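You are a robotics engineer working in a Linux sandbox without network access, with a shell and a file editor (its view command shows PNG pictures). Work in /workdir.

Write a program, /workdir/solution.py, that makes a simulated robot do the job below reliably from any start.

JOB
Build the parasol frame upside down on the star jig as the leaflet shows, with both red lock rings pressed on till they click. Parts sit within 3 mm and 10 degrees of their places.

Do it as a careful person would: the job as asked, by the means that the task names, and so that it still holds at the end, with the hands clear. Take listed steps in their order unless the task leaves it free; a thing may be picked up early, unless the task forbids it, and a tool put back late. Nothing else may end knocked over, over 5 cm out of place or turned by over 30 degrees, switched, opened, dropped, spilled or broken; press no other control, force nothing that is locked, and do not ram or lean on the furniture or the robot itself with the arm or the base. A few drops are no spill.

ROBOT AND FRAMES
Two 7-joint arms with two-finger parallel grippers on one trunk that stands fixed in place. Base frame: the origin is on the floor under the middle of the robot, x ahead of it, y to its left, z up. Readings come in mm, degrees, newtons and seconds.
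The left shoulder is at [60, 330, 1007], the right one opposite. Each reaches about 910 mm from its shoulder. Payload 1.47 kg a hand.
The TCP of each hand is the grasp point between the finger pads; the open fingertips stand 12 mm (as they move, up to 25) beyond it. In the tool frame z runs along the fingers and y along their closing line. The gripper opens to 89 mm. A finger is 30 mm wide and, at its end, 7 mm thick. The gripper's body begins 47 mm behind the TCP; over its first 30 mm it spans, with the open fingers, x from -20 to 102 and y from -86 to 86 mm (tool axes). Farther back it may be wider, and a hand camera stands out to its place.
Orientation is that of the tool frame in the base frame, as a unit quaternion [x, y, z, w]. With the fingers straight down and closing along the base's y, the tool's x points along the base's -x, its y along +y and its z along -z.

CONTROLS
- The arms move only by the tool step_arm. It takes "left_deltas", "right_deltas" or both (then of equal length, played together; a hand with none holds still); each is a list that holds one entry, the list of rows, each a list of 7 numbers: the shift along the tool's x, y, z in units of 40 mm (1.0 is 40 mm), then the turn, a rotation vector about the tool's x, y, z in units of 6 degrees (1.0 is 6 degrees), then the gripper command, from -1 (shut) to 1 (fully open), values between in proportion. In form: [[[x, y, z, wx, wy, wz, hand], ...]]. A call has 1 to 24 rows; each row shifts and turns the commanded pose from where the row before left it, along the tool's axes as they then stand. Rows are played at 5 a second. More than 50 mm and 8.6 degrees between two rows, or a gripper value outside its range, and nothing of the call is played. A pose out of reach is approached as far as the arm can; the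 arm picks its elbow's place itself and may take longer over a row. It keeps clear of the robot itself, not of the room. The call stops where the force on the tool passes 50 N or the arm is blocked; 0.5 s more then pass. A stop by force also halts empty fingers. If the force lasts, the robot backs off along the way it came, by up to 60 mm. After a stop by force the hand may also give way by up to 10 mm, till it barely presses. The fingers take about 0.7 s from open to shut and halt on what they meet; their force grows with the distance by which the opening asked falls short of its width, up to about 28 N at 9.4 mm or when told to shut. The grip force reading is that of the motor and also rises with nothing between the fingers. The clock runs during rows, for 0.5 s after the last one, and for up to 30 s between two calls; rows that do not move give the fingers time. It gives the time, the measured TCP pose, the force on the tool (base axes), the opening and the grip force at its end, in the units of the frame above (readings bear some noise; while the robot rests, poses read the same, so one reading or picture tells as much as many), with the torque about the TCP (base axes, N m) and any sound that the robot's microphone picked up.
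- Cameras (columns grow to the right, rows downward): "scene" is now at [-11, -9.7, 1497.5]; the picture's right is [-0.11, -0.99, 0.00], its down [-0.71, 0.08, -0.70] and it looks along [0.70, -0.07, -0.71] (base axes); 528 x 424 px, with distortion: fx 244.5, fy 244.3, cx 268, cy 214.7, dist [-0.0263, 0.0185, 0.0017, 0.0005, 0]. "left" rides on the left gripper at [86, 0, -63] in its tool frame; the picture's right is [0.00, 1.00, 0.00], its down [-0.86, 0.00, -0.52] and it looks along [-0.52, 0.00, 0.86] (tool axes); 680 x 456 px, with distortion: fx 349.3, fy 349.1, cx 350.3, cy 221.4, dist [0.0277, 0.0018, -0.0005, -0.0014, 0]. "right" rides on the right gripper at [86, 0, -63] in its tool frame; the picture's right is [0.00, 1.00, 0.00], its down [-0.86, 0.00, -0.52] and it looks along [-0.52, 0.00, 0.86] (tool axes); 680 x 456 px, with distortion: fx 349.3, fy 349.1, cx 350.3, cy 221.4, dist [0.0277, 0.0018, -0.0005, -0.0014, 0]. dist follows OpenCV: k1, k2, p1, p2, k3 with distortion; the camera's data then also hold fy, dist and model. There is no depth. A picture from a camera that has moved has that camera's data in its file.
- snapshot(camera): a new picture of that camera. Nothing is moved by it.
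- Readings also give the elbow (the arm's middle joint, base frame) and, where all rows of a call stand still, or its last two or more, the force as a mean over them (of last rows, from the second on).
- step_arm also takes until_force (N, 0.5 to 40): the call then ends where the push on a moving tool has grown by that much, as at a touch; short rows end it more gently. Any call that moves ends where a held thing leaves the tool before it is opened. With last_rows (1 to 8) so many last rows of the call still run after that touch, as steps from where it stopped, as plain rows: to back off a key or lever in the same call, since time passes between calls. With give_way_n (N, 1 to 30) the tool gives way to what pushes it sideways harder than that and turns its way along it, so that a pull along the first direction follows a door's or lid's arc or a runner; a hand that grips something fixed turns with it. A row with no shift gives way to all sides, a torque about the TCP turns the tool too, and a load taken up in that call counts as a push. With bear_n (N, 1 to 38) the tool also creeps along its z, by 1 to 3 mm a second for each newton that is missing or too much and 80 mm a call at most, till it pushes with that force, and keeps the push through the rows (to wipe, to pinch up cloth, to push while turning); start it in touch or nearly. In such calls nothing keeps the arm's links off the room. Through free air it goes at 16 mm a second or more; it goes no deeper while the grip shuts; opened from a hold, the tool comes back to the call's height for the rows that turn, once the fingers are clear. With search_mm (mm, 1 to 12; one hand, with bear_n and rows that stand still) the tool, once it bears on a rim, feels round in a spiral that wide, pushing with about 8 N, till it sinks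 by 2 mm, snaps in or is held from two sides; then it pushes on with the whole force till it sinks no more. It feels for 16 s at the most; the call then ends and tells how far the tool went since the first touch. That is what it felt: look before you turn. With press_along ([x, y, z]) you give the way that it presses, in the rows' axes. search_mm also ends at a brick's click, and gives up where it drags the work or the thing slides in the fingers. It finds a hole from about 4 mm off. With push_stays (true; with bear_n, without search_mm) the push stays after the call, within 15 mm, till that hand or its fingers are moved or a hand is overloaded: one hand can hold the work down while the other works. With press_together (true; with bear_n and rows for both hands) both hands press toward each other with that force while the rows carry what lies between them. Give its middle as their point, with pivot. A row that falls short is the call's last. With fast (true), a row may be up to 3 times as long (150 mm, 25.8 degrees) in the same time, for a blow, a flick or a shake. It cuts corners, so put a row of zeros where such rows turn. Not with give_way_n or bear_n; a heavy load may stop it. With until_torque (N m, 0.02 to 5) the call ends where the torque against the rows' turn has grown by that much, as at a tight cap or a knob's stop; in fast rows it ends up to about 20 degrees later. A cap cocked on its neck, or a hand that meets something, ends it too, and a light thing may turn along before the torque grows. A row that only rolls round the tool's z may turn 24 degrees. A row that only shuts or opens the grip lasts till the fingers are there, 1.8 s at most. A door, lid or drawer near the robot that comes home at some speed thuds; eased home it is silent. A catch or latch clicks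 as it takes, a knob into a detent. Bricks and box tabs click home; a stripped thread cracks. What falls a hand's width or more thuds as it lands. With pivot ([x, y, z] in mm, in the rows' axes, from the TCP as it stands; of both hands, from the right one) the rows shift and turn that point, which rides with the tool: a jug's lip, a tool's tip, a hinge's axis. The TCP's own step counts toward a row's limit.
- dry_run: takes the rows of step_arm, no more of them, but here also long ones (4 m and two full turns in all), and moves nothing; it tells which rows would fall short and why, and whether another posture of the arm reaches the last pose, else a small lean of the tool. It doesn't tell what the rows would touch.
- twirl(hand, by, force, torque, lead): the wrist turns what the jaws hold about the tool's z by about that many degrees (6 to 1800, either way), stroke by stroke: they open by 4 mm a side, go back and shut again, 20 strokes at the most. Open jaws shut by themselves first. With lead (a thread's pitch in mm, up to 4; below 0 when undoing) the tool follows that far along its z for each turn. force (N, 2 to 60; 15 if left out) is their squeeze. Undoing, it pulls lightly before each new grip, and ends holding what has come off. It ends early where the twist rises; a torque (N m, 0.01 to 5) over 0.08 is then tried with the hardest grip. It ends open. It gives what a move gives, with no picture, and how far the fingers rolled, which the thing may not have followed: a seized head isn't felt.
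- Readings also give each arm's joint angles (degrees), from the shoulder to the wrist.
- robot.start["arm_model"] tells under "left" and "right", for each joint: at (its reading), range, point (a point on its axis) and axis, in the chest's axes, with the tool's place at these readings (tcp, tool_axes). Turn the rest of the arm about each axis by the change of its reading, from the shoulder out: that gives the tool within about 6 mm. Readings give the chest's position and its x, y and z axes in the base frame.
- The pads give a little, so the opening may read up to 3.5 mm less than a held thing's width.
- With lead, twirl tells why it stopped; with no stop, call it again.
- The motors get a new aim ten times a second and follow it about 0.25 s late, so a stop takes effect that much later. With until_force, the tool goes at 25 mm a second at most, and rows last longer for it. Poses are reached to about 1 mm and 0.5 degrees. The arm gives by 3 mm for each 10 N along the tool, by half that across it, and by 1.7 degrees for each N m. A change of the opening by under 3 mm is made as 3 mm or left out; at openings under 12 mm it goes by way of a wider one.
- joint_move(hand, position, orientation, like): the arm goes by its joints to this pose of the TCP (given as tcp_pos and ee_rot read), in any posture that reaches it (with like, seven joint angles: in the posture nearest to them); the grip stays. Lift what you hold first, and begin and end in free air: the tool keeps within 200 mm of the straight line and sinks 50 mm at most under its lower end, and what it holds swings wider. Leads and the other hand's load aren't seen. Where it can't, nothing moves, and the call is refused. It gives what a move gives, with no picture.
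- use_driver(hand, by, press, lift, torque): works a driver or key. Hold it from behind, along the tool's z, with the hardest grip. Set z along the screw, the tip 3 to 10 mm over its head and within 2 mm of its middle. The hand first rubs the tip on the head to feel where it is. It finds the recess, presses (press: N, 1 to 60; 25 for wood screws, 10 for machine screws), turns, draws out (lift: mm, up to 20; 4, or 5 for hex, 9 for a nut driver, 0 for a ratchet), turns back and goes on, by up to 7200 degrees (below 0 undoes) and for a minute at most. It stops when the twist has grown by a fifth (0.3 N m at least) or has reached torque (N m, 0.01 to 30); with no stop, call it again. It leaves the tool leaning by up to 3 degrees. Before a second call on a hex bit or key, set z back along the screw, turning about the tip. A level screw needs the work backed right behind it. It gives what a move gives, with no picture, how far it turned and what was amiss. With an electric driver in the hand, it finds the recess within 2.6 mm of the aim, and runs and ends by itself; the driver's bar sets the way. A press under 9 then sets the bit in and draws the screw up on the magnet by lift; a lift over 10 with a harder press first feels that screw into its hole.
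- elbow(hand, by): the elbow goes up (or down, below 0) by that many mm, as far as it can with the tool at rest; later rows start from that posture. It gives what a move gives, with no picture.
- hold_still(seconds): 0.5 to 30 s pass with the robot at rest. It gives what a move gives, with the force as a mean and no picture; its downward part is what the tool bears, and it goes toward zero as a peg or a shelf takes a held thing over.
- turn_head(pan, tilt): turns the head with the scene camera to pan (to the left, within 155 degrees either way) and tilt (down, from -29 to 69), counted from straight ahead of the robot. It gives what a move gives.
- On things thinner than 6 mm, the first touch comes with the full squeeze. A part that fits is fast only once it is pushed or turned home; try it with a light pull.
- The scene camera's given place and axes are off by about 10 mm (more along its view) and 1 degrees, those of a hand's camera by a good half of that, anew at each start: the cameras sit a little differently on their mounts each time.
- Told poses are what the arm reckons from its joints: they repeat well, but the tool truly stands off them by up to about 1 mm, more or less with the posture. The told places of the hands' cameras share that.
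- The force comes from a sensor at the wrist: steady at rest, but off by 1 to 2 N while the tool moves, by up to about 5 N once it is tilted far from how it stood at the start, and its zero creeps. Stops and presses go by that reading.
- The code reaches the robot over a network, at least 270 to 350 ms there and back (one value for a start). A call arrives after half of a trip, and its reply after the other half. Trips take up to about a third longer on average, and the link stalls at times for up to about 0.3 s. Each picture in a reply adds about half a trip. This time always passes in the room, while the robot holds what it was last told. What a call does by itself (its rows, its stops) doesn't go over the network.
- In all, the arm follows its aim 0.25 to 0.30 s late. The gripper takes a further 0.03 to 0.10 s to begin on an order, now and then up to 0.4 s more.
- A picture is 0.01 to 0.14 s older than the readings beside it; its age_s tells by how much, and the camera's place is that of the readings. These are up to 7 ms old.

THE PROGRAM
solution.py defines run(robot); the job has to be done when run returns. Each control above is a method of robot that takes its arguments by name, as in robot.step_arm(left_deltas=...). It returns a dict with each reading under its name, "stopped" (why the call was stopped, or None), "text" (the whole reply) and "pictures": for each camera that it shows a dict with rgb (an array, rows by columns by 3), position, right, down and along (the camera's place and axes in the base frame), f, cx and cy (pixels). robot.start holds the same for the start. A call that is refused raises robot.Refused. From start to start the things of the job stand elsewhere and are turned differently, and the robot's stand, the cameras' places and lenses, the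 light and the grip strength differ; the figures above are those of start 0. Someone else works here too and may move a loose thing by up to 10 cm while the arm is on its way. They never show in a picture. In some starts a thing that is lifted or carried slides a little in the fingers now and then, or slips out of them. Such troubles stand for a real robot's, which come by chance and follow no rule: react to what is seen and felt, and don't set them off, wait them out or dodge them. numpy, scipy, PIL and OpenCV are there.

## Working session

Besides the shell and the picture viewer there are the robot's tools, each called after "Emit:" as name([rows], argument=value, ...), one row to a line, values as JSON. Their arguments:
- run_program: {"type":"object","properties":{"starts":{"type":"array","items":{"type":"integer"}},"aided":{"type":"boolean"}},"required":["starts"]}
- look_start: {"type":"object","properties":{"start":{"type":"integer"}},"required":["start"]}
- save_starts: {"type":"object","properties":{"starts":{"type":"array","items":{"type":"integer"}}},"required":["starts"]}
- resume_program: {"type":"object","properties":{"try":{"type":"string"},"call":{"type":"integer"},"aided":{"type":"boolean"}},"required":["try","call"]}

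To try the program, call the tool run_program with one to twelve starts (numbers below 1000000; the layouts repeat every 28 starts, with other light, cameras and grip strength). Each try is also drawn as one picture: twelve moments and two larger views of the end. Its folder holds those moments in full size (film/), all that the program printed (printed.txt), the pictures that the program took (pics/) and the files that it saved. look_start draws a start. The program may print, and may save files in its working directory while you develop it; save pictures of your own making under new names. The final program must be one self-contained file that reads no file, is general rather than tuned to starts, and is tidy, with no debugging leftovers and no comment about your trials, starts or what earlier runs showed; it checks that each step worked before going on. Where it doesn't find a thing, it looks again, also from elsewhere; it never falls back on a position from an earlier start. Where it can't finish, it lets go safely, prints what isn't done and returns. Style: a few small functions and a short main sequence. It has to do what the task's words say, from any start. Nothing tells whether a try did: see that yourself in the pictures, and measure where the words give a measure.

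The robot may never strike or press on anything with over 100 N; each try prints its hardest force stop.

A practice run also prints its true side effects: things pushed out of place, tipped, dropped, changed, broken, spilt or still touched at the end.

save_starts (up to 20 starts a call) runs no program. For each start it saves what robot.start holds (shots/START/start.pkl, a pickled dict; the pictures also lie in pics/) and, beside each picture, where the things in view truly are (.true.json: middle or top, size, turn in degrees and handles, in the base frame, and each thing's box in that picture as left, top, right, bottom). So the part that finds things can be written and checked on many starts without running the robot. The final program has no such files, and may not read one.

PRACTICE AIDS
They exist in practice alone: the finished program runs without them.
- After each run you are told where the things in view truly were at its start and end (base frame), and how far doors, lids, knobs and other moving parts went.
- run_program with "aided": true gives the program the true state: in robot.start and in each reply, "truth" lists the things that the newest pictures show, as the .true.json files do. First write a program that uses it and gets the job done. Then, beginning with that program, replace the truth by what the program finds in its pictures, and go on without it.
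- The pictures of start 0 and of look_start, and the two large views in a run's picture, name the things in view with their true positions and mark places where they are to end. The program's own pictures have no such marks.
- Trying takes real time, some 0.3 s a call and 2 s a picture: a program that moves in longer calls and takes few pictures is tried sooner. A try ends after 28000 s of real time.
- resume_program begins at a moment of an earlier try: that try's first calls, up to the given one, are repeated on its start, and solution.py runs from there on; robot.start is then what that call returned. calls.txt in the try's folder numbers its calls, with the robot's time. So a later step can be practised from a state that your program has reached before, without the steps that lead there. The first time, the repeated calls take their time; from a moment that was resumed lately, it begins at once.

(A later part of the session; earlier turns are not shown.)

View /workdir/runs/025_start0/film.png

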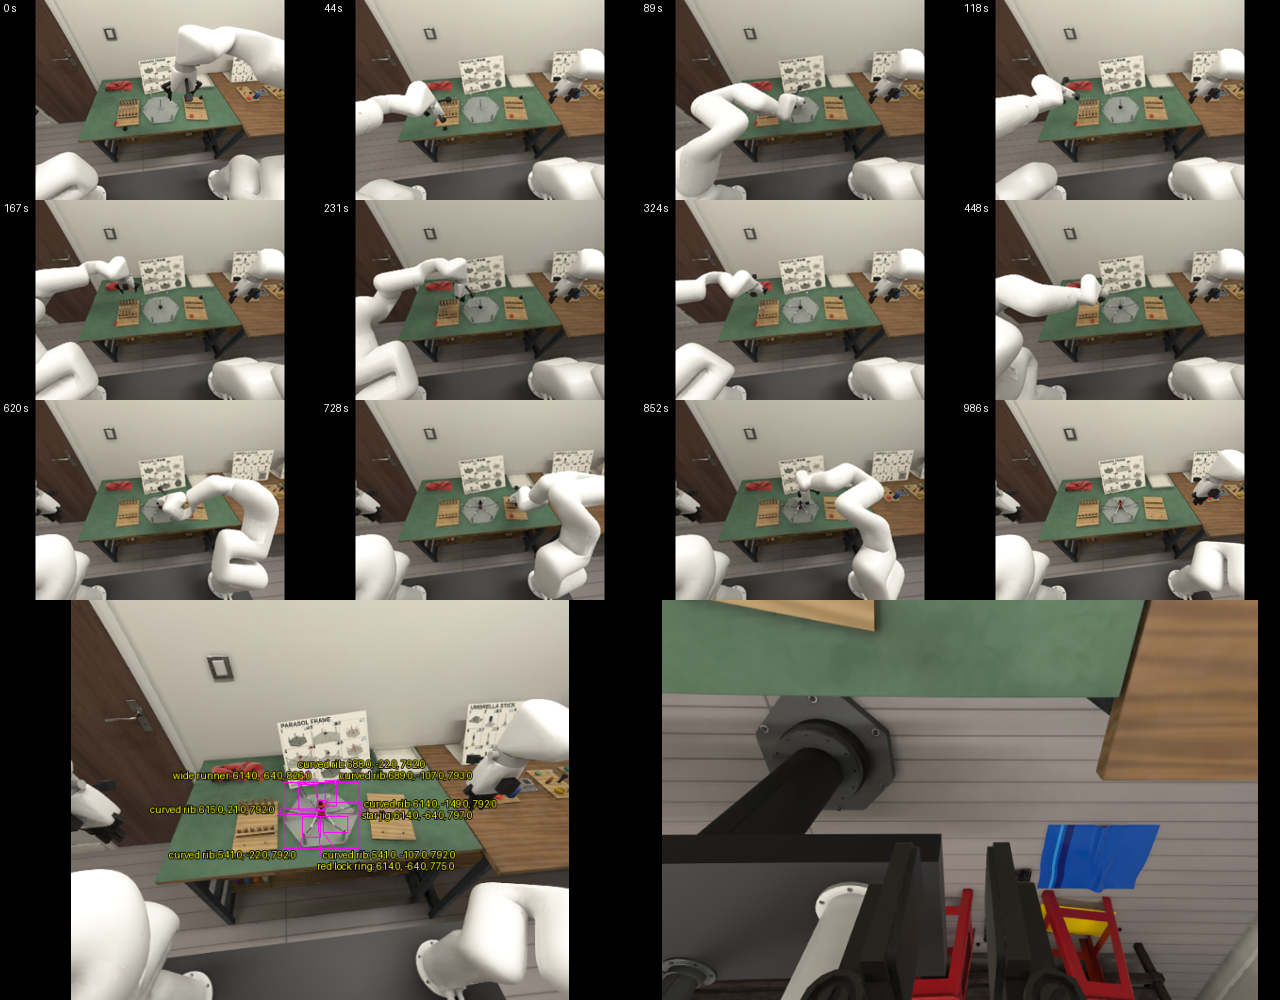

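Emit:
run_program(starts=[1,3,4,5,7,8,9,11,12,13,14,15], aided=true)

```text
start 1: the program ran to its end; ended at 922 s after 437 calls; force stops 0; side effects: none; picture: runs/026_start1/film.png
truly, at the start (base frame, mm): star jig middle [565.0, -65.0, 797.0], turned -90.0 degrees; wide notch middle [436.0, 311.0, 759.0], turned 59.0 degrees; wide runner middle [426.0, -471.0, 758.0], turned 50.0 degrees; curved rib middle [563.0, 311.0, 785.0], turned 7.0 degrees; silver stretcher middle [562.0, -269.0, 761.0], turned 2.0 degrees; curved rib middle [566.0, 286.0, 785.0], turned 7.0 degrees; silver stretcher middle [562.0, -295.0, 761.0], turned 2.0 degrees; curved rib middle [569.0, 260.0, 785.0], turned 7.0 degrees; silver stretcher middle [563.0, -321.0, 761.0], turned 2.0 degrees; curved rib middle [573.0, 234.0, 785.0], turned 7.0 degrees; silver stretcher middle [564.0, -347.0, 761.0], turned 2.0 degrees; curved rib middle [576.0, 208.0, 785.0], turned 7.0 degrees; silver stretcher middle [565.0, -373.0, 761.0], turned 2.0 degrees; curved rib middle [579.0, 182.0, 785.0], turned 7.0 degrees; silver stretcher middle [566.0, -399.0, 761.0], turned 2.0 degrees; red lock ring middle [443.0, 248.0, 753.0], turned 73.0 degrees
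truly, at the end (base frame, mm): star jig middle [578.0, -204.0, 797.0], turned -78.0 degrees; wide notch middle [578.0, -204.0, 770.0], turned -18.0 degrees; wide runner middle [578.0, -204.0, 826.0], turned 45.0 degrees; curved rib middle [659.0, -231.0, 792.0], turned -18.0 degrees; silver stretcher middle [575.0, -372.0, 761.0], turned -18.0 degrees; curved rib middle [596.0, -287.0, 792.0], turned -78.0 degrees; silver stretcher middle [615.0, -170.0, 800.0], turned 42.0 degrees; curved rib middle [514.0, -260.0, 792.0], turned -138.0 degrees; silver stretcher middle [559.0, -422.0, 761.0], turned -18.0 degrees; curved rib middle [497.0, -177.0, 792.0], turned 162.0 degrees; silver stretcher middle [552.0, -446.0, 761.0], turned -18.0 degrees; curved rib middle [561.0, -121.0, 793.0], turned 102.0 degrees; silver stretcher middle [544.0, -471.0, 761.0], turned -18.0 degrees; curved rib middle [642.0, -146.0, 793.0], turned 42.0 degrees; silver stretcher middle [536.0, -496.0, 761.0], turned -18.0 degrees; red lock ring middle [578.0, -204.0, 775.0], turned 17.0 degrees
stretcher: the fingers met something on their way down
stretcher: the fingers met something on their way down
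stretcher: the fingers met something on their way down
stretcher: the fingers met something on their way down
stretcher: the fingers met something on their way down
stretcher: the fingers met something on their way down
stretcher: the fingers met something on their way down
Stopped at stretcher: no attempt worked. Not done: stretcher 1, stretcher 2, stretcher 3, stretcher 4, stretcher 5, stretcher 6, ring on the runner, locking the runner

start 3: the program ran to its end; ended at 458 s after 208 calls; force stops 0; side effects: none; picture: runs/026_start3/film.png
truly, at the start (base frame, mm): star jig middle [565.0, -115.0, 797.0], turned -90.0 degrees; wide notch middle [449.0, 206.0, 759.0], turned -90.0 degrees; wide runner middle [438.0, -409.0, 767.0], turned -128.0 degrees; curved rib middle [574.0, 232.0, 785.0], turned 0.0 degrees; silver stretcher middle [567.0, -365.0, 761.0], turned -19.0 degrees; curved rib middle [574.0, 206.0, 785.0], turned 0.0 degrees; silver stretcher middle [559.0, -389.0, 761.0], turned -19.0 degrees; curved rib middle [575.0, 180.0, 785.0], turned 0.0 degrees; silver stretcher middle [550.0, -414.0, 761.0], turned -19.0 degrees; curved rib middle [575.0, 154.0, 785.0], turned 0.0 degrees; silver stretcher middle [542.0, -439.0, 761.0], turned -19.0 degrees; curved rib middle [575.0, 128.0, 785.0], turned 0.0 degrees; silver stretcher middle [534.0, -463.0, 761.0], turned -19.0 degrees; curved rib middle [575.0, 102.0, 785.0], turned 0.0 degrees; silver stretcher middle [525.0, -488.0, 761.0], turned -19.0 degrees; red lock ring middle [565.0, 210.0, 753.0], turned -113.0 degrees
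truly, at the end (base frame, mm): star jig middle [565.0, -115.0, 797.0], turned -90.0 degrees; wide notch middle [565.0, -115.0, 770.0], turned -90.0 degrees; wide runner middle [438.0, -409.0, 767.0], turned -128.0 degrees; curved rib middle [574.0, 232.0, 785.0], turned 0.0 degrees; silver stretcher middle [567.0, -365.0, 761.0], turned -19.0 degrees; curved rib middle [574.0, 206.0, 785.0], turned 0.0 degrees; silver stretcher middle [559.0, -389.0, 761.0], turned -19.0 degrees; curved rib middle [574.0, 180.0, 785.0], turned 0.0 degrees; silver stretcher middle [550.0, -414.0, 761.0], turned -19.0 degrees; curved rib middle [574.0, 154.0, 785.0], turned 1.0 degrees; silver stretcher middle [542.0, -439.0, 761.0], turned -19.0 degrees; curved rib middle [575.0, 129.0, 785.0], turned 1.0 degrees; silver stretcher middle [534.0, -463.0, 761.0], turned -19.0 degrees; curved rib middle [574.0, 102.0, 788.0], turned 1.0 degrees; silver stretcher middle [525.0, -488.0, 761.0], turned -19.0 degrees; red lock ring middle [565.0, 210.0, 753.0], turned -112.0 degrees
rib: the left arm did not get to [645. -18. 995.]
rib: the left arm did not get to [643. -19. 995.]
rib: the left arm did not get to [644. -18. 995.]
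rib: the left arm did not get to [644. -18. 995.]
rib: the left arm did not get to [644. -17. 995.]
rib: the left arm did not get to [644. -19. 995.]
rib: the left arm did not get to [646. -17. 995.]
rib: the left arm did not get to [644. -18. 995.]
Stopped at rib: no attempt worked. Not done: rib 1, rib 2, rib 3, rib 4, rib 5, rib 6, ring on the notch, locking the notch, finding the jig with the right arm, runner, stretcher 1, stretcher 2, stretcher 3, stretcher 4, stretcher 5, stretcher 6, ring on the runner, locking the runner

start 4: the program ran to its end; ended at 491 s after 236 calls; force stops 0; side effects: none; picture: runs/026_start4/film.png
truly, at the start (base frame, mm): star jig middle [515.0, -65.0, 797.0], turned -90.0 degrees; wide notch middle [351.0, 175.0, 750.0], turned -161.0 degrees; wide runner middle [339.0, -421.0, 758.0], turned -64.0 degrees; curved rib middle [525.0, 290.0, 785.0], turned 0.0 degrees; silver stretcher middle [571.0, -322.0, 761.0], turned -16.0 degrees; curved rib middle [525.0, 264.0, 785.0], turned 0.0 degrees; silver stretcher middle [564.0, -347.0, 761.0], turned -16.0 degrees; curved rib middle [525.0, 238.0, 785.0], turned 0.0 degrees; silver stretcher middle [557.0, -372.0, 761.0], turned -16.0 degrees; curved rib middle [525.0, 212.0, 785.0], turned 0.0 degrees; silver stretcher middle [551.0, -397.0, 761.0], turned -16.0 degrees; curved rib middle [525.0, 186.0, 785.0], turned 0.0 degrees; silver stretcher middle [544.0, -422.0, 761.0], turned -16.0 degrees; curved rib middle [525.0, 160.0, 785.0], turned 0.0 degrees; silver stretcher middle [537.0, -447.0, 761.0], turned -16.0 degrees; red lock ring middle [524.0, 174.0, 753.0], turned 110.0 degrees
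truly, at the end (base frame, mm): star jig middle [515.0, -65.0, 797.0], turned -90.0 degrees; wide notch middle [515.0, -65.0, 770.0], turned 91.0 degrees; wide runner middle [339.0, -421.0, 758.0], turned -64.0 degrees; curved rib middle [514.0, 15.0, 817.0], turned 90.0 degrees; silver stretcher middle [571.0, -322.0, 761.0], turned -16.0 degrees; curved rib middle [512.0, 19.0, 805.0], turned 89.0 degrees; silver stretcher middle [564.0, -347.0, 761.0], turned -16.0 degrees; curved rib middle [462.0, 15.0, 762.0], turned 76.0 degrees; silver stretcher middle [557.0, -372.0, 761.0], turned -16.0 degrees; curved rib middle [483.0, 18.0, 763.0], turned 108.0 degrees; silver stretcher middle [551.0, -397.0, 761.0], turned -16.0 degrees; curved rib middle [515.0, 20.0, 792.0], turned 90.0 degrees; curved rib middle [589.0, -22.0, 792.0], turned 30.0 degrees; silver stretcher middle [537.0, -447.0, 761.0], turned -16.0 degrees; red lock ring middle [524.0, 175.0, 753.0], turned 110.0 degrees; red lock ring middle [447.0, -295.0, 753.0], turned -15.0 degrees
rib: it has moved
rib: it has moved
rib: none was found
Stopped at rib: no attempt worked. Not done: rib 2, rib 3, rib 4, rib 5, rib 6, ring on the notch, locking the notch, finding the jig with the right arm, runner, stretcher 1, stretcher 2, stretcher 3, stretcher 4, stretcher 5, stretcher 6, ring on the runner, locking the runner

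start 5: the program ran to its end; ended at 1108 s after 517 calls; force stops 0; side effects: none; picture: runs/026_start5/film.png
truly, at the start (base frame, mm): star jig middle [446.0, 35.0, 797.0], turned 98.0 degrees; wide notch middle [353.0, 271.0, 750.0], turned 86.0 degrees; wide runner middle [344.0, -254.0, 758.0], turned -98.0 degrees; curved rib middle [529.0, 396.0, 785.0], turned 1.0 degrees; silver stretcher middle [529.0, -204.0, 761.0], turned 2.0 degrees; curved rib middle [530.0, 370.0, 785.0], turned 1.0 degrees; silver stretcher middle [530.0, -230.0, 761.0], turned 2.0 degrees; curved rib middle [531.0, 344.0, 785.0], turned 1.0 degrees; silver stretcher middle [531.0, -256.0, 761.0], turned 2.0 degrees; curved rib middle [531.0, 318.0, 785.0], turned 1.0 degrees; silver stretcher middle [532.0, -282.0, 761.0], turned 2.0 degrees; curved rib middle [532.0, 292.0, 785.0], turned 1.0 degrees; silver stretcher middle [533.0, -308.0, 761.0], turned 2.0 degrees; curved rib middle [532.0, 266.0, 785.0], turned 1.0 degrees; silver stretcher middle [534.0, -334.0, 761.0], turned 2.0 degrees; red lock ring middle [381.0, 382.0, 753.0], turned -177.0 degrees
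truly, at the end (base frame, mm): star jig middle [446.0, 35.0, 797.0], turned 98.0 degrees; wide notch middle [446.0, 35.0, 770.0], turned 39.0 degrees; wide runner middle [446.0, 35.0, 826.0], turned 36.0 degrees; curved rib middle [379.0, -17.0, 792.0], turned -142.0 degrees; silver stretcher middle [484.0, 65.0, 800.0], turned 38.0 degrees; curved rib middle [367.0, 67.0, 792.0], turned 158.0 degrees; silver stretcher middle [439.0, 83.0, 800.0], turned 99.0 degrees; curved rib middle [433.0, 119.0, 792.0], turned 98.0 degrees; silver stretcher middle [401.0, 53.0, 800.0], turned 159.0 degrees; curved rib middle [513.0, 88.0, 792.0], turned 38.0 degrees; silver stretcher middle [407.0, 6.0, 800.0], turned -142.0 degrees; curved rib middle [526.0, 4.0, 792.0], turned -22.0 degrees; silver stretcher middle [453.0, -13.0, 800.0], turned -81.0 degrees; curved rib middle [458.0, -49.0, 792.0], turned -82.0 degrees; red lock ring middle [446.0, 35.0, 775.0], turned 88.0 degrees; red lock ring middle [446.0, 35.0, 823.0], turned 180.0 degrees
notch: the left arm did not get to [191. 396. 995.]
stretcher: it found no way there; nothing moved

start 7: the program ran to its end; ended at 508 s after 248 calls; force stops 0; side effects: none; picture: runs/026_start7/film.png
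truly, at the start (base frame, mm): star jig middle [615.0, -65.0, 797.0], turned -90.0 degrees; wide notch middle [451.0, 327.0, 750.0], turned -169.0 degrees; wide runner middle [534.0, -463.0, 758.0], turned 72.0 degrees; curved rib middle [622.0, 269.0, 785.0], turned -3.0 degrees; silver stretcher middle [633.0, -272.0, 761.0], turned 2.0 degrees; curved rib middle [621.0, 243.0, 785.0], turned -3.0 degrees; silver stretcher middle [634.0, -298.0, 761.0], turned 2.0 degrees; curved rib middle [619.0, 217.0, 785.0], turned -3.0 degrees; silver stretcher middle [635.0, -324.0, 761.0], turned 2.0 degrees; curved rib middle [618.0, 191.0, 785.0], turned -3.0 degrees; silver stretcher middle [636.0, -350.0, 761.0], turned 2.0 degrees; curved rib middle [616.0, 165.0, 785.0], turned -3.0 degrees; silver stretcher middle [637.0, -376.0, 761.0], turned 2.0 degrees; curved rib middle [615.0, 139.0, 785.0], turned -3.0 degrees; silver stretcher middle [638.0, -402.0, 761.0], turned 2.0 degrees; red lock ring middle [626.0, 252.0, 753.0], turned -141.0 degrees
truly, at the end (base frame, mm): star jig middle [615.0, -65.0, 797.0], turned -90.0 degrees; wide notch middle [615.0, -65.0, 770.0], turned 96.0 degrees; wide runner middle [534.0, -463.0, 758.0], turned 72.0 degrees; curved rib middle [613.0, 20.0, 805.0], turned 89.0 degrees; silver stretcher middle [633.0, -272.0, 761.0], turned 2.0 degrees; curved rib middle [564.0, 28.0, 750.0], turned 84.0 degrees; silver stretcher middle [634.0, -298.0, 761.0], turned 2.0 degrees; curved rib middle [623.0, 19.0, 795.0], turned 97.0 degrees; silver stretcher middle [635.0, -324.0, 761.0], turned 2.0 degrees; curved rib middle [637.0, 25.0, 763.0], turned 75.0 degrees; silver stretcher middle [636.0, -350.0, 761.0], turned 2.0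 degrees; curved rib middle [614.0, 20.0, 793.0], turned 89.0 degrees; silver stretcher middle [637.0, -376.0, 761.0], turned 2.0 degrees; curved rib middle [688.0, -22.0, 792.0], turned 30.0 degrees; silver stretcher middle [638.0, -402.0, 761.0], turned 2.0 degrees; red lock ring middle [625.0, 253.0, 753.0], turned -141.0 degrees
rib: none was found
rib: none was found
rib: none was found
Stopped at rib: no attempt worked. Not done: rib 2, rib 3, rib 4, rib 5, rib 6, ring on the notch, locking the notch, finding the jig with the right arm, runner, stretcher 1, stretcher 2, stretcher 3, stretcher 4, stretcher 5, stretcher 6, ring on the runner, locking the runner

start 8: the program ran to its end; ended at 392 s after 184 calls; force stops 0; side effects: none; picture: runs/026_start8/film.png
truly, at the start (base frame, mm): star jig middle [515.0, -15.0, 797.0], turned -90.0 degrees; wide notch middle [392.0, 377.0, 752.0], turned 88.0 degrees; wide runner middle [430.0, -404.0, 763.0], turned 150.0 degrees; curved rib middle [525.0, 340.0, 785.0], turned 0.0 degrees; silver stretcher middle [531.0, -233.0, 761.0], turned 5.0 degrees; curved rib middle [525.0, 314.0, 785.0], turned 0.0 degrees; silver stretcher middle [533.0, -259.0, 761.0], turned 5.0 degrees; curved rib middle [525.0, 288.0, 785.0], turned 0.0 degrees; silver stretcher middle [535.0, -285.0, 761.0], turned 5.0 degrees; curved rib middle [525.0, 262.0, 785.0], turned 0.0 degrees; silver stretcher middle [538.0, -311.0, 761.0], turned 5.0 degrees; curved rib middle [525.0, 236.0, 785.0], turned 0.0 degrees; silver stretcher middle [540.0, -337.0, 761.0], turned 5.0 degrees; curved rib middle [525.0, 210.0, 785.0], turned 0.0 degrees; silver stretcher middle [542.0, -363.0, 761.0], turned 5.0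 degrees; red lock ring middle [351.0, 200.0, 744.0], turned 72.0 degrees
truly, at the end (base frame, mm): star jig middle [515.0, -15.0, 797.0], turned -90.0 degrees; wide notch middle [515.0, -15.0, 770.0], turned -33.0 degrees; wide runner middle [430.0, -404.0, 763.0], turned 150.0 degrees; curved rib middle [525.0, 340.0, 785.0], turned 0.0 degrees; silver stretcher middle [531.0, -233.0, 761.0], turned 5.0 degrees; curved rib middle [525.0, 314.0, 785.0], turned 0.0 degrees; silver stretcher middle [533.0, -259.0, 761.0], turned 5.0 degrees; curved rib middle [525.0, 288.0, 785.0], turned 0.0 degrees; silver stretcher middle [535.0, -285.0, 761.0], turned 5.0 degrees; curved rib middle [514.0, 71.0, 805.0], turned 88.0 degrees; silver stretcher middle [538.0, -311.0, 761.0], turned 5.0 degrees; curved rib middle [516.0, 70.0, 792.0], turned 90.0 degrees; silver stretcher middle [540.0, -337.0, 761.0], turned 5.0 degrees; curved rib middle [589.0, 27.0, 792.0], turned 30.0 degrees; silver stretcher middle [542.0, -363.0, 761.0], turned 5.0 degrees; red lock ring middle [351.0, 200.0, 744.0], turned 72.0 degrees
rib: it has moved
rib: it has moved
rib: it has moved
rib: it has moved
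rib: it has moved
rib: it has moved
Stopped at rib: no attempt worked. Not done: rib 2, rib 3, rib 4, rib 5, rib 6, ring on the notch, locking the notch, finding the jig with the right arm, runner, stretcher 1, stretcher 2, stretcher 3, stretcher 4, stretcher 5, stretcher 6, ring on the runner, locking the runner

start 9: the program ran to its end; ended at 504 s after 247 calls; force stops 0; side effects: none; picture: runs/026_start9/film.png
truly, at the start (base frame, mm): star jig middle [665.0, -65.0, 797.0], turned -90.0 degrees; wide notch middle [550.0, 265.0, 759.0], turned -90.0 degrees; wide runner middle [514.0, -334.0, 758.0], turned -171.0 degrees; curved rib middle [675.0, 290.0, 785.0], turned 0.0 degrees; silver stretcher middle [718.0, -305.0, 761.0], turned -10.0 degrees; curved rib middle [675.0, 264.0, 785.0], turned 0.0 degrees; curved rib middle [675.0, 238.0, 785.0], turned 0.0 degrees; curved rib middle [675.0, 212.0, 785.0], turned 0.0 degrees; silver stretcher middle [705.0, -382.0, 761.0], turned -10.0 degrees; curved rib middle [675.0, 186.0, 785.0], turned 0.0 degrees; silver stretcher middle [701.0, -408.0, 761.0], turned -10.0 degrees; curved rib middle [675.0, 160.0, 785.0], turned 0.0 degrees; silver stretcher middle [696.0, -434.0, 761.0], turned -10.0 degrees; red lock ring middle [501.0, 163.0, 744.0], turned 12.0 degrees; red lock ring middle [602.0, -311.0, 753.0], turned -100.0 degrees
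truly, at the end (base frame, mm): star jig middle [665.0, -65.0, 797.0], turned -90.0 degrees; wide notch middle [665.0, -65.0, 770.0], turned -152.0 degrees; wide runner middle [514.0, -334.0, 758.0], turned -171.0 degrees; curved rib middle [645.0, 30.0, 763.0], turned 103.0 degrees; silver stretcher middle [718.0, -305.0, 761.0], turned -10.0 degrees; curved rib middle [665.0, 21.0, 805.0], turned 90.0 degrees; silver stretcher middle [714.0, -331.0, 761.0], turned -10.0 degrees; curved rib middle [699.0, 27.0, 751.0], turned 92.0 degrees; silver stretcher middle [709.0, -357.0, 761.0], turned -10.0 degrees; curved rib middle [687.0, -20.0, 763.0], turned 118.0 degrees; silver stretcher middle [705.0, -382.0, 761.0], turned -10.0 degrees; curved rib middle [665.0, 20.0, 792.0], turned 90.0 degrees; silver stretcher middle [701.0, -408.0, 761.0], turned -10.0 degrees; curved rib middle [739.0, -23.0, 792.0], turned 30.0 degrees; red lock ring middle [499.0, 163.0, 744.0], turned 11.0 degrees; red lock ring middle [602.0, -311.0, 753.0], turned -100.0 degrees
rib: the fingers met something on their way down
rib: none was found
Stopped at rib: no attempt worked. Not done: rib 2, rib 3, rib 4, rib 5, rib 6, ring on the notch, locking the notch, finding the jig with the right arm, runner, stretcher 1, stretcher 2, stretcher 3, stretcher 4, stretcher 5, stretcher 6, ring on the runner, locking the runner

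start 11: the program ran to its end; ended at 936 s after 453 calls; force stops 0; side effects: none; picture: runs/026_start11/film.png
truly, at the start (base frame, mm): star jig middle [577.0, -9.0, 797.0], turned -172.0 degrees; wide notch middle [463.0, 373.0, 752.0], turned 58.0 degrees; wide runner middle [435.0, -373.0, 758.0], turned -43.0 degrees; curved rib middle [625.0, 340.0, 785.0], turned 0.0 degrees; silver stretcher middle [631.0, -224.0, 761.0], turned -2.0 degrees; curved rib middle [625.0, 314.0, 785.0], turned 0.0 degrees; silver stretcher middle [630.0, -250.0, 761.0], turned -2.0 degrees; curved rib middle [625.0, 288.0, 785.0], turned 0.0 degrees; silver stretcher middle [629.0, -276.0, 761.0], turned -2.0 degrees; curved rib middle [625.0, 262.0, 785.0], turned 0.0 degrees; silver stretcher middle [628.0, -302.0, 761.0], turned -2.0 degrees; curved rib middle [625.0, 236.0, 785.0], turned 0.0 degrees; silver stretcher middle [627.0, -328.0, 761.0], turned -2.0 degrees; curved rib middle [625.0, 210.0, 785.0], turned 0.0 degrees; silver stretcher middle [626.0, -354.0, 761.0], turned -2.0 degrees; red lock ring middle [632.0, 225.0, 753.0], turned -18.0 degrees
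truly, at the end (base frame, mm): star jig middle [577.0, -9.0, 797.0], turned -172.0 degrees; wide notch middle [577.0, -9.0, 770.0], turned 68.0 degrees; wide runner middle [577.0, -9.0, 826.0], turned -52.0 degrees; curved rib middle [630.0, -77.0, 793.0], turned -52.0 degrees; silver stretcher middle [625.0, -3.0, 800.0], turned 8.0 degrees; curved rib middle [545.0, -88.0, 792.0], turned -112.0 degrees; silver stretcher middle [595.0, 36.0, 800.0], turned 68.0 degrees; curved rib middle [493.0, -21.0, 792.0], turned -172.0 degrees; silver stretcher middle [547.0, 29.0, 800.0], turned 128.0 degrees; curved rib middle [525.0, 58.0, 792.0], turned 128.0 degrees; silver stretcher middle [529.0, -16.0, 800.0], turned -172.0 degrees; curved rib middle [609.0, 70.0, 792.0], turned 68.0 degrees; silver stretcher middle [559.0, -54.0, 800.0], turned -112.0 degrees; curved rib middle [662.0, 3.0, 792.0], turned 8.0 degrees; silver stretcher middle [608.0, -48.0, 800.0], turned -52.0 degrees; red lock ring middle [577.0, -9.0, 775.0], turned -46.0 degrees

start 12: the program ran to its end; ended at 676 s after 286 calls; force stops 0; side effects: none; picture: runs/026_start12/film.png
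truly, at the start (base frame, mm): star jig middle [565.0, 35.0, 797.0], turned -90.0 degrees; wide notch middle [402.0, 360.0, 750.0], turned -37.0 degrees; wide runner middle [407.0, -345.0, 762.0], turned -113.0 degrees; curved rib middle [575.0, 390.0, 785.0], turned 0.0 degrees; silver stretcher middle [584.0, -225.0, 761.0], turned -13.0 degrees; curved rib middle [575.0, 364.0, 785.0], turned 0.0 degrees; silver stretcher middle [579.0, -250.0, 761.0], turned -13.0 degrees; curved rib middle [575.0, 338.0, 785.0], turned 0.0 degrees; silver stretcher middle [573.0, -275.0, 761.0], turned -13.0 degrees; curved rib middle [575.0, 312.0, 785.0], turned 0.0 degrees; silver stretcher middle [567.0, -301.0, 761.0], turned -13.0 degrees; curved rib middle [575.0, 286.0, 785.0], turned 0.0 degrees; silver stretcher middle [561.0, -326.0, 761.0], turned -13.0 degrees; curved rib middle [575.0, 260.0, 785.0], turned 0.0 degrees; silver stretcher middle [556.0, -351.0, 761.0], turned -13.0 degrees; red lock ring middle [450.0, 285.0, 753.0], turned -90.0 degrees
truly, at the end (base frame, mm): star jig middle [565.0, 35.0, 797.0], turned -90.0 degrees; wide notch middle [565.0, 35.0, 770.0], turned -150.0 degrees; wide runner middle [407.0, -345.0, 762.0], turned -113.0 degrees; curved rib middle [574.0, 392.0, 785.0], turned 0.0 degrees; silver stretcher middle [584.0, -225.0, 761.0], turned -13.0 degrees; curved rib middle [574.0, 366.0, 785.0], turned 0.0 degrees; silver stretcher middle [579.0, -250.0, 761.0], turned -13.0 degrees; curved rib middle [574.0, 340.0, 785.0], turned 0.0 degrees; silver stretcher middle [573.0, -275.0, 761.0], turned -13.0 degrees; curved rib middle [576.0, 315.0, 786.0], turned 1.0 degrees; silver stretcher middle [567.0, -301.0, 761.0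], turned -13.0 degrees; curved rib middle [565.0, 120.0, 792.0], turned 90.0 degrees; curved rib middle [639.0, 77.0, 792.0], turned 30.0 degrees; red lock ring middle [450.0, 286.0, 753.0], turned -90.0 degrees; red lock ring middle [461.0, -200.0, 753.0], turned 179.0 degrees; curved rib holder middle [544.0, 327.0, 775.0], turned -89.0 degrees
rib: it found no way there; nothing moved
rib: it found no way there; nothing moved
rib: it found no way there; nothing moved
rib: it found no way there; nothing moved
rib: it found no way there; nothing moved
rib: it found no way there; nothing moved
rib: it found no way there; nothing moved
rib: it found no way there; nothing moved
Stopped at rib: no attempt worked. Not done: rib 3, rib 4, rib 5, rib 6, ring on the notch, locking the notch, finding the jig with the right arm, runner, stretcher 1, stretcher 2, stretcher 3, stretcher 4, stretcher 5, stretcher 6, ring on the runner, locking the runner

start 13: the program ran to its end; ended at 1175 s after 544 calls; force stops 0; side effects: none; picture: runs/026_start13/film.png
truly, at the start (base frame, mm): star jig middle [415.0, -15.0, 797.0], turned -90.0 degrees; wide notch middle [298.0, 235.0, 759.0], turned -101.0 degrees; wide runner middle [482.0, -406.0, 767.0], turned -148.0 degrees; curved rib middle [423.0, 322.0, 785.0], turned 2.0 degrees; silver stretcher middle [400.0, -286.0, 761.0], turned -9.0 degrees; curved rib middle [424.0, 296.0, 785.0], turned 2.0 degrees; silver stretcher middle [396.0, -311.0, 761.0], turned -9.0 degrees; curved rib middle [425.0, 270.0, 785.0], turned 2.0 degrees; silver stretcher middle [392.0, -337.0, 761.0], turned -9.0 degrees; curved rib middle [426.0, 244.0, 785.0], turned 2.0 degrees; silver stretcher middle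 [388.0, -363.0, 761.0], turned -9.0 degrees; curved rib middle [426.0, 218.0, 785.0], turned 2.0 degrees; silver stretcher middle [384.0, -388.0, 761.0], turned -9.0 degrees; curved rib middle [427.0, 192.0, 785.0], turned 2.0 degrees; silver stretcher middle [380.0, -414.0, 761.0], turned -9.0 degrees; red lock ring middle [414.0, 222.0, 753.0], turned -165.0 degrees
truly, at the end (base frame, mm): star jig middle [415.0, -15.0, 797.0], turned -90.0 degrees; wide notch middle [415.0, -15.0, 770.0], turned -149.0 degrees; wide runner middle [415.0, -15.0, 826.0], turned -89.0 degrees; curved rib middle [489.0, -58.0, 793.0], turned -30.0 degrees; silver stretcher middle [457.0, 9.0, 800.0], turned 30.0 degrees; curved rib middle [415.0, -100.0, 792.0], turned -90.0 degrees; silver stretcher middle [415.0, 34.0, 800.0], turned 89.0 degrees; curved rib middle [341.0, -58.0, 792.0], turned -150.0 degrees; silver stretcher middle [373.0, 9.0, 800.0], turned 150.0 degrees; curved rib middle [341.0, 28.0, 792.0], turned 150.0 degrees; silver stretcher middle [373.0, -40.0, 800.0], turned -150.0 degrees; curved rib middle [415.0, 70.0, 792.0], turned 90.0 degrees; silver stretcher middle [415.0, -63.0, 800.0], turned -90.0 degrees; curved rib middle [489.0, 28.0, 792.0], turned 30.0 degrees; red lock ring middle [415.0, -15.0, 775.0], turned -174.0 degrees; red lock ring middle [415.0, -15.0, 823.0], turned 2.0 degrees
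ring: the fingers met something on their way down
ring: the fingers met something on their way down
ring: the fingers met something on their way down
ring: the fingers met something on their way down

start 14: the program ran to its end; ended at 959 s after 460 calls; force stops 0; side effects: none; picture: runs/026_start14/film.png
truly, at the start (base frame, mm): star jig middle [615.0, 85.0, 797.0], turned -90.0 degrees; wide notch middle [474.0, 371.0, 759.0], turned 54.0 degrees; wide runner middle [508.0, -299.0, 762.0], turned -8.0 degrees; curved rib middle [620.0, 433.0, 785.0], turned 3.0 degrees; silver stretcher middle [613.0, -147.0, 761.0], turned -8.0 degrees; curved rib middle [621.0, 407.0, 785.0], turned 3.0 degrees; silver stretcher middle [609.0, -172.0, 761.0], turned -8.0 degrees; curved rib middle [622.0, 381.0, 785.0], turned 3.0 degrees; silver stretcher middle [606.0, -198.0, 761.0], turned -8.0 degrees; curved rib middle [623.0, 355.0, 785.0], turned 3.0 degrees; silver stretcher middle [602.0, -224.0, 761.0], turned -8.0 degrees; curved rib middle [624.0, 329.0, 785.0], turned 3.0 degrees; silver stretcher middle [599.0, -250.0, 761.0], turned -8.0 degrees; curved rib middle [626.0, 303.0, 785.0], turned 3.0 degrees; silver stretcher middle [595.0, -276.0, 761.0], turned -8.0 degrees; red lock ring middle [490.0, 479.0, 744.0], turned 114.0 degrees
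truly, at the end (base frame, mm): star jig middle [615.0, 85.0, 797.0], turned -90.0 degrees; wide notch middle [615.0, 86.0, 770.0], turned 91.0 degrees; wide runner middle [615.0, 85.0, 826.0], turned 91.0 degrees; curved rib middle [690.0, 43.0, 793.0], turned -30.0 degrees; silver stretcher middle [657.0, 110.0, 800.0], turned 30.0 degrees; curved rib middle [615.0, 0.0, 792.0], turned -90.0 degrees; silver stretcher middle [615.0, 134.0, 800.0], turned 90.0 degrees; curved rib middle [542.0, 43.0, 792.0], turned -150.0 degrees; curved rib middle [541.0, 128.0, 792.0], turned 150.0 degrees; curved rib middle [615.0, 171.0, 792.0], turned 90.0 degrees; curved rib middle [689.0, 128.0, 793.0], turned 30.0 degrees; red lock ring middle [615.0, 86.0, 775.0], turned 16.0 degrees; red lock ring middle [615.0, 85.0, 823.0], turned -69.0 degrees; curved rib holder middle [592.0, 367.0, 775.0], turned -87.0 degrees; stretcher holder middle [585.0, -209.0, 752.0], turned -98.0 degrees

start 15: the program ran to its end; ended at 394 s after 183 calls; force stops 0; side effects: none; picture: runs/026_start15/film.png
truly, at the start (base frame, mm): star jig middle [565.0, 35.0, 797.0], turned -90.0 degrees; wide notch middle [398.0, 410.0, 753.0], turned 95.0 degrees; wide runner middle [474.0, -370.0, 758.0], turned 72.0 degrees; curved rib middle [566.0, 409.0, 785.0], turned 0.0 degrees; silver stretcher middle [570.0, -176.0, 761.0], turned -2.0 degrees; curved rib middle [566.0, 383.0, 785.0], turned 0.0 degrees; silver stretcher middle [569.0, -202.0, 761.0], turned -2.0 degrees; curved rib middle [566.0, 357.0, 785.0], turned 0.0 degrees; silver stretcher middle [567.0, -228.0, 761.0], turned -2.0 degrees; curved rib middle [566.0, 331.0, 785.0], turned 0.0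 degrees; silver stretcher middle [566.0, -254.0, 761.0], turned -2.0 degrees; curved rib middle [567.0, 305.0, 785.0], turned 0.0 degrees; silver stretcher middle [565.0, -280.0, 761.0], turned -2.0 degrees; curved rib middle [567.0, 279.0, 785.0], turned 0.0 degrees; silver stretcher middle [564.0, -306.0, 761.0], turned -2.0 degrees; red lock ring middle [441.0, 303.0, 753.0], turned -90.0 degrees
truly, at the end (base frame, mm): star jig middle [565.0, 35.0, 797.0], turned -90.0 degrees; wide notch middle [565.0, 35.0, 770.0], turned -90.0 degrees; wide runner middle [474.0, -370.0, 758.0], turned 72.0 degrees; curved rib middle [565.0, 410.0, 785.0], turned 0.0 degrees; silver stretcher middle [570.0, -176.0, 761.0], turned -2.0 degrees; curved rib middle [566.0, 384.0, 785.0], turned 1.0 degrees; silver stretcher middle [569.0, -202.0, 761.0], turned -2.0 degrees; curved rib middle [566.0, 358.0, 785.0], turned 1.0 degrees; silver stretcher middle [567.0, -228.0, 761.0], turned -2.0 degrees; curved rib middle [564.0, 122.0, 805.0], turned 88.0 degrees; silver stretcher middle [566.0, -254.0, 761.0], turned -2.0 degrees; curved rib middle [565.0, 120.0, 792.0], turned 90.0 degrees; silver stretcher middle [565.0, -280.0, 761.0], turned -2.0 degrees; curved rib middle [639.0, 78.0, 792.0], turned 30.0 degrees; silver stretcher middle [564.0, -306.0, 761.0], turned -2.0 degrees; red lock ring middle [441.0, 304.0, 753.0], turned -89.0 degrees
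rib: it has moved
rib: it has moved
rib: it has moved
rib: it has moved
rib: it has moved
rib: it has moved
Stopped at rib: no attempt worked. Not done: rib 2, rib 3, rib 4, rib 5, rib 6, ring on the notch, locking the notch, finding the jig with the right arm, runner, stretcher 1, stretcher 2, stretcher 3, stretcher 4, stretcher 5, stretcher 6, ring on the runner, locking the runner
```

```bash
cd /workdir; for s in 4 7 8 9 15; do echo == $s; grep -E "RES|TROUBLE|CRASH|snap|^eye|on_spoke|on_post|thread|^cal|left the tool|after rib|^pre" runs/026_start$s/log.txt | cut -c1-160 | head -24; done
```

```text
== 4
cal [  0.16   4.74 -14.55  -0.46   0.03   0.19] 846 [514.89 -64.44 745.92]
pre [-0.77 -0.47  0.    0.    0.    0.61] 0.12094478
thread [0. 0. 0.] 3.4880285589394715 [-1.2 -0.1  0.2]
on_post [ 0.69  0.56 14.13  0.    0.    3.84] 0.15600504
RES notch [([515.0, -65.0, 770.0], 91.0, 0, [760.0, 780.0])] hubs [1]
pre [-0.35  0.63  0.    0.    0.   -0.05] (1.0, 1.0)
#70 look v016 left after rib 0
on_spoke [ 0.5   0.23  0.   -0.   -0.   -0.04] (1.0, 0.8) 2 2
RES rib 1 [86.9  0.2 47.1] [766.0, 820.0] 0 0 hubs [0]
pre [-0.3   0.34  0.    0.    0.   -0.02] (0.96, 1.0)
#94 look v021 left after rib 1
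on_spoke [-1.44 -2.6   0.   -0.   -0.    1.36] (0.44, 0.2) 0 0
pre [-1.04  0.23  0.    0.    0.    0.06] (1.0, 1.0)
#120 look v026 left after rib 1
on_spoke [ 1.73 -4.14  0.   -0.    0.    3.03] (0.36, 0.4) 1 0
pre [-0.95  0.09  0.    0.    0.    0.16] (1.0, 1.0)
#144 look v031 left after rib 1
on_spoke [-0.12  3.17  0.    0.    0.   -0.64] (0.64, 0.4) 1 0
pre [ 0.12 -1.    0.   -0.    0.    2.69] (0.28, 0.0)
TROUBLE rib it has moved
#155 look v034 left after rib 1
on_spoke [-0.82  3.25  0.   -0.   -0.   -0.7 ] (0.68, 0.4) 1 0
pre [-0.28 -1.25  0.    0.    0.    3.12] (0.4, 0.0)
TROUBLE rib it has moved
== 7
cal [ 2.78  3.09 -1.24 -0.07  0.34  0.05] 846 [614.58 -65.45 746.49]
pre [-0.45 -0.63  0.    0.    0.   -0.62] 0.08766573
thread [0. 0. 0.] 0 [-0.9  0.7  3.1]
on_post [ 0.39  0.45 13.62  0.   -0.   60.56] 0.11875161
RES notch [([615.0, -65.0, 770.0], 90.0, 0, [760.0, 780.0])] hubs [0]
pre [0.1  0.48 0.   0.   0.   0.09] (1.0, 0.6)
#66 look v016 left after rib 0
on_spoke [-1.03 -0.41  0.    0.   -0.   -0.  ] (0.96, 1.0) 2 2
RES rib 1 [85.6 -0.3 45.5] [765.0, 820.0] 0 0 hubs [-2]
pre [-0.41  0.43  0.    0.    0.   -0.04] (1.0, 1.0)
#92 look v021 left after rib 1
on_spoke [ 0.26 -1.99  0.   -0.    0.    1.31] (0.4, 0.4) 1 0
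pre [-0.68  0.6   0.    0.    0.   -0.03] (1.0, 1.0)
#118 look v026 left after rib 1
on_spoke [-1.28  0.75 -0.    0.    0.   -0.69] (0.48, 0.4) 2 0
pre [-0.57  0.25  0.    0.    0.    0.07] (1.0, 1.0)
#142 look v031 left after rib 1
on_spoke [  0.43 -23.45   0.     0.    -0.    10.17] (0.4, 0.0) 0 0
pre [-0.52  0.31  0.    0.    0.    0.31] (0.88, 1.0)
#166 look v036 left after rib 1
on_spoke [-1.52  1.83  0.   -0.    0.   -0.47] (0.16, 0.4) 1 1
pre [-0.54  0.26  0.    0.    0.    0.06] (0.96, 1.0)
#192 look v041 left after rib 1
on_spoke [ 0.94 -3.5  -0.    0.    0.    2.08] (0.24, 0.2) 0 0
== 8
cal [-2.31 -2.12 -1.32 -0.14  0.35 -0.27] 872 [514.22 -15.53 746.21]
pre [-0.47  0.13  0.   -0.    0.    0.77] 0.21122603
thread [0. 0. 0.] 3.7559017472225458 [ 0.5 -0.5 -0.2]
on_post [ 0.11  0.24 13.88  0.   -0.    0.89] 0.10794647
RES notch [([515.0, -15.0, 770.0], -30.0, 0, [760.0, 780.0])] hubs [0]
pre [-0.65  0.12  0.    0.    0.   -0.03] (1.0, 1.0)
#69 look v016 left after rib 0
on_spoke [-1.17 -0.24  0.   -0.   -0.   -0.13] (1.0, 1.0) 2 4
RES rib 1 [86.1 -0.7 45.8] [765.0, 820.0] 0 0 hubs [-1]
pre [-0.88 -0.06  0.    0.    0.    0.07] (0.96, 1.0)
#93 look v021 left after rib 1
on_spoke [-1.25 -0.48  0.    0.   -0.    0.09] (0.6, 0.6) 2 0
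pre [-1.02 -0.02  0.    0.    0.    0.09] (1.0, 1.0)
#119 look v026 left after rib 1
on_spoke [ 2.26 -1.    0.   -0.    0.    0.5 ] (0.68, 0.4) 1 0
pre [-4.37 -0.48  0.   -0.   -0.    0.58] (0.56, 0.6)
TROUBLE rib it has moved
#130 look v029 left after rib 1
on_spoke [ 2.25 -0.88  0.    0.    0.    0.45] (0.72, 0.4) 1 0
pre [-4.28  0.22  0.   -0.    0.    0.38] (0.52, 0.4)
TROUBLE rib it has moved
#141 look v032 left after rib 1
on_spoke [ 2.08 -0.69  0.    0.    0.    0.31] (0.76, 0.6) 2 0
pre [-3.65 -0.53  0.   -0.    0.    0.66] (0.52, 0.6)
== 9
cal [-8.76  1.59  1.28 -1.06 -0.34 -0.28] 859 [665.3  -63.89 746.28]
pre [-0.42  0.03  0.    0.    0.    0.06] 0.11188008
thread [0. 0. 0.] 0 [-2.1  2.   3.9]
on_post [ 0.7   0.39 13.84 -0.    0.   62.3 ] 0.1426471
RES notch [([665.0, -65.0, 770.0], -150.0, 0, [760.0, 780.0])] hubs [0]
pre [-0.4  -0.62  0.    0.    0.   -0.01] (1.0, 0.6)
#64 look v016 left after rib 0
on_spoke [-0.76  0.4   0.   -0.   -0.    0.09] (1.0, 1.0) 2 4
RES rib 1 [85.5 -0.4 46.7] [765.0, 820.0] 0 0 hubs [0]
pre [-0.84 -1.53  0.    0.    0.    0.08] (0.96, 1.0)
#90 look v021 left after rib 1
on_spoke [-1.66  0.76  0.    0.    0.   -0.1 ] (0.6, 0.6) 2 0
pre [-1.08 -0.82  0.    0.    0.   -0.03] (0.96, 1.0)
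#116 look v026 left after rib 1
on_spoke [-0.92 -0.55  0.   -0.    0.   -0.52] (0.56, 0.4) 2 0
pre [-1.19 -1.15  0.    0.    0.    0.06] (0.96, 1.0)
#142 look v031 left after rib 1
on_spoke [-1.13 -1.79  0.   -0.    0.    0.42] (0.48, 0.4) 2 4
pre [-0.96 -1.24  0.    0.    0.    0.12] (0.96, 1.0)
TROUBLE rib the fingers met something on their way down
#156 look v035 left after rib 1
on_spoke [-1.16 -1.83  0.    0.   -0.    0.38] (0.48, 0.4) 2 4
pre [-0.96 -0.82  0.    0.    0.    0.01] (0.96, 1.0)
#180 look v040 left after rib 1
== 15
cal [-4.01 -4.19 -1.94 -0.33 -0.18  0.22] 861 [565.15  35.72 746.42]
pre [-0.05  0.6  -0.   -0.   -0.   -0.01] 0.1835695
thread [0. 0. 0.] 50.78267558529059 [-1.8 -0.2 -0.8]
thread [1.6 0.  0. ] 51.97891484655878 [-1.4 -0.2 -0.9]
thread [-1.29  0.94  0.  ] 4.009844045091609 [ 0.1 -2.5 -0.4]
on_post [ 0.25  0.21 13.57  0.   -0.    0.01] 0.11894515
RES notch [([565.0, 36.0, 770.0], -90.0, 0, [760.0, 780.0])] hubs [0]
pre [-0.83 -0.39  0.    0.    0.   -0.09] (0.96, 1.0)
#72 look v016 left after rib 0
on_spoke [ 0.6  -0.01  0.   -0.   -0.   -0.01] (1.0, 1.0) 2 4
RES rib 1 [86.7  0.2 46.6] [766.0, 820.0] 0 0 hubs [-2]
pre [-0.99 -0.63  0.    0.    0.   -0.01] (0.96, 1.0)
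#98 look v021 left after rib 1
on_spoke [-1.62  0.08 -0.    0.   -0.    0.09] (0.56, 0.6) 2 0
pre [-1.23 -0.3   0.    0.    0.    0.15] (1.0, 1.0)
#124 look v026 left after rib 1
on_spoke [ 2.66 -0.65  0.   -0.   -0.    0.29] (0.64, 0.6) 2 0
pre [-4.04 -1.15  0.    0.    0.    0.41] (0.52, 0.6)
TROUBLE rib it has moved
#134 look v029 left after rib 1
on_spoke [ 2.65 -0.81  0.    0.    0.    0.36] (0.68, 0.6) 2 0
pre [-3.38 -1.48  0.    0.    0.    0.67] (0.56, 0.4)
TROUBLE rib it has moved
#144 look v032 left after rib 1
```

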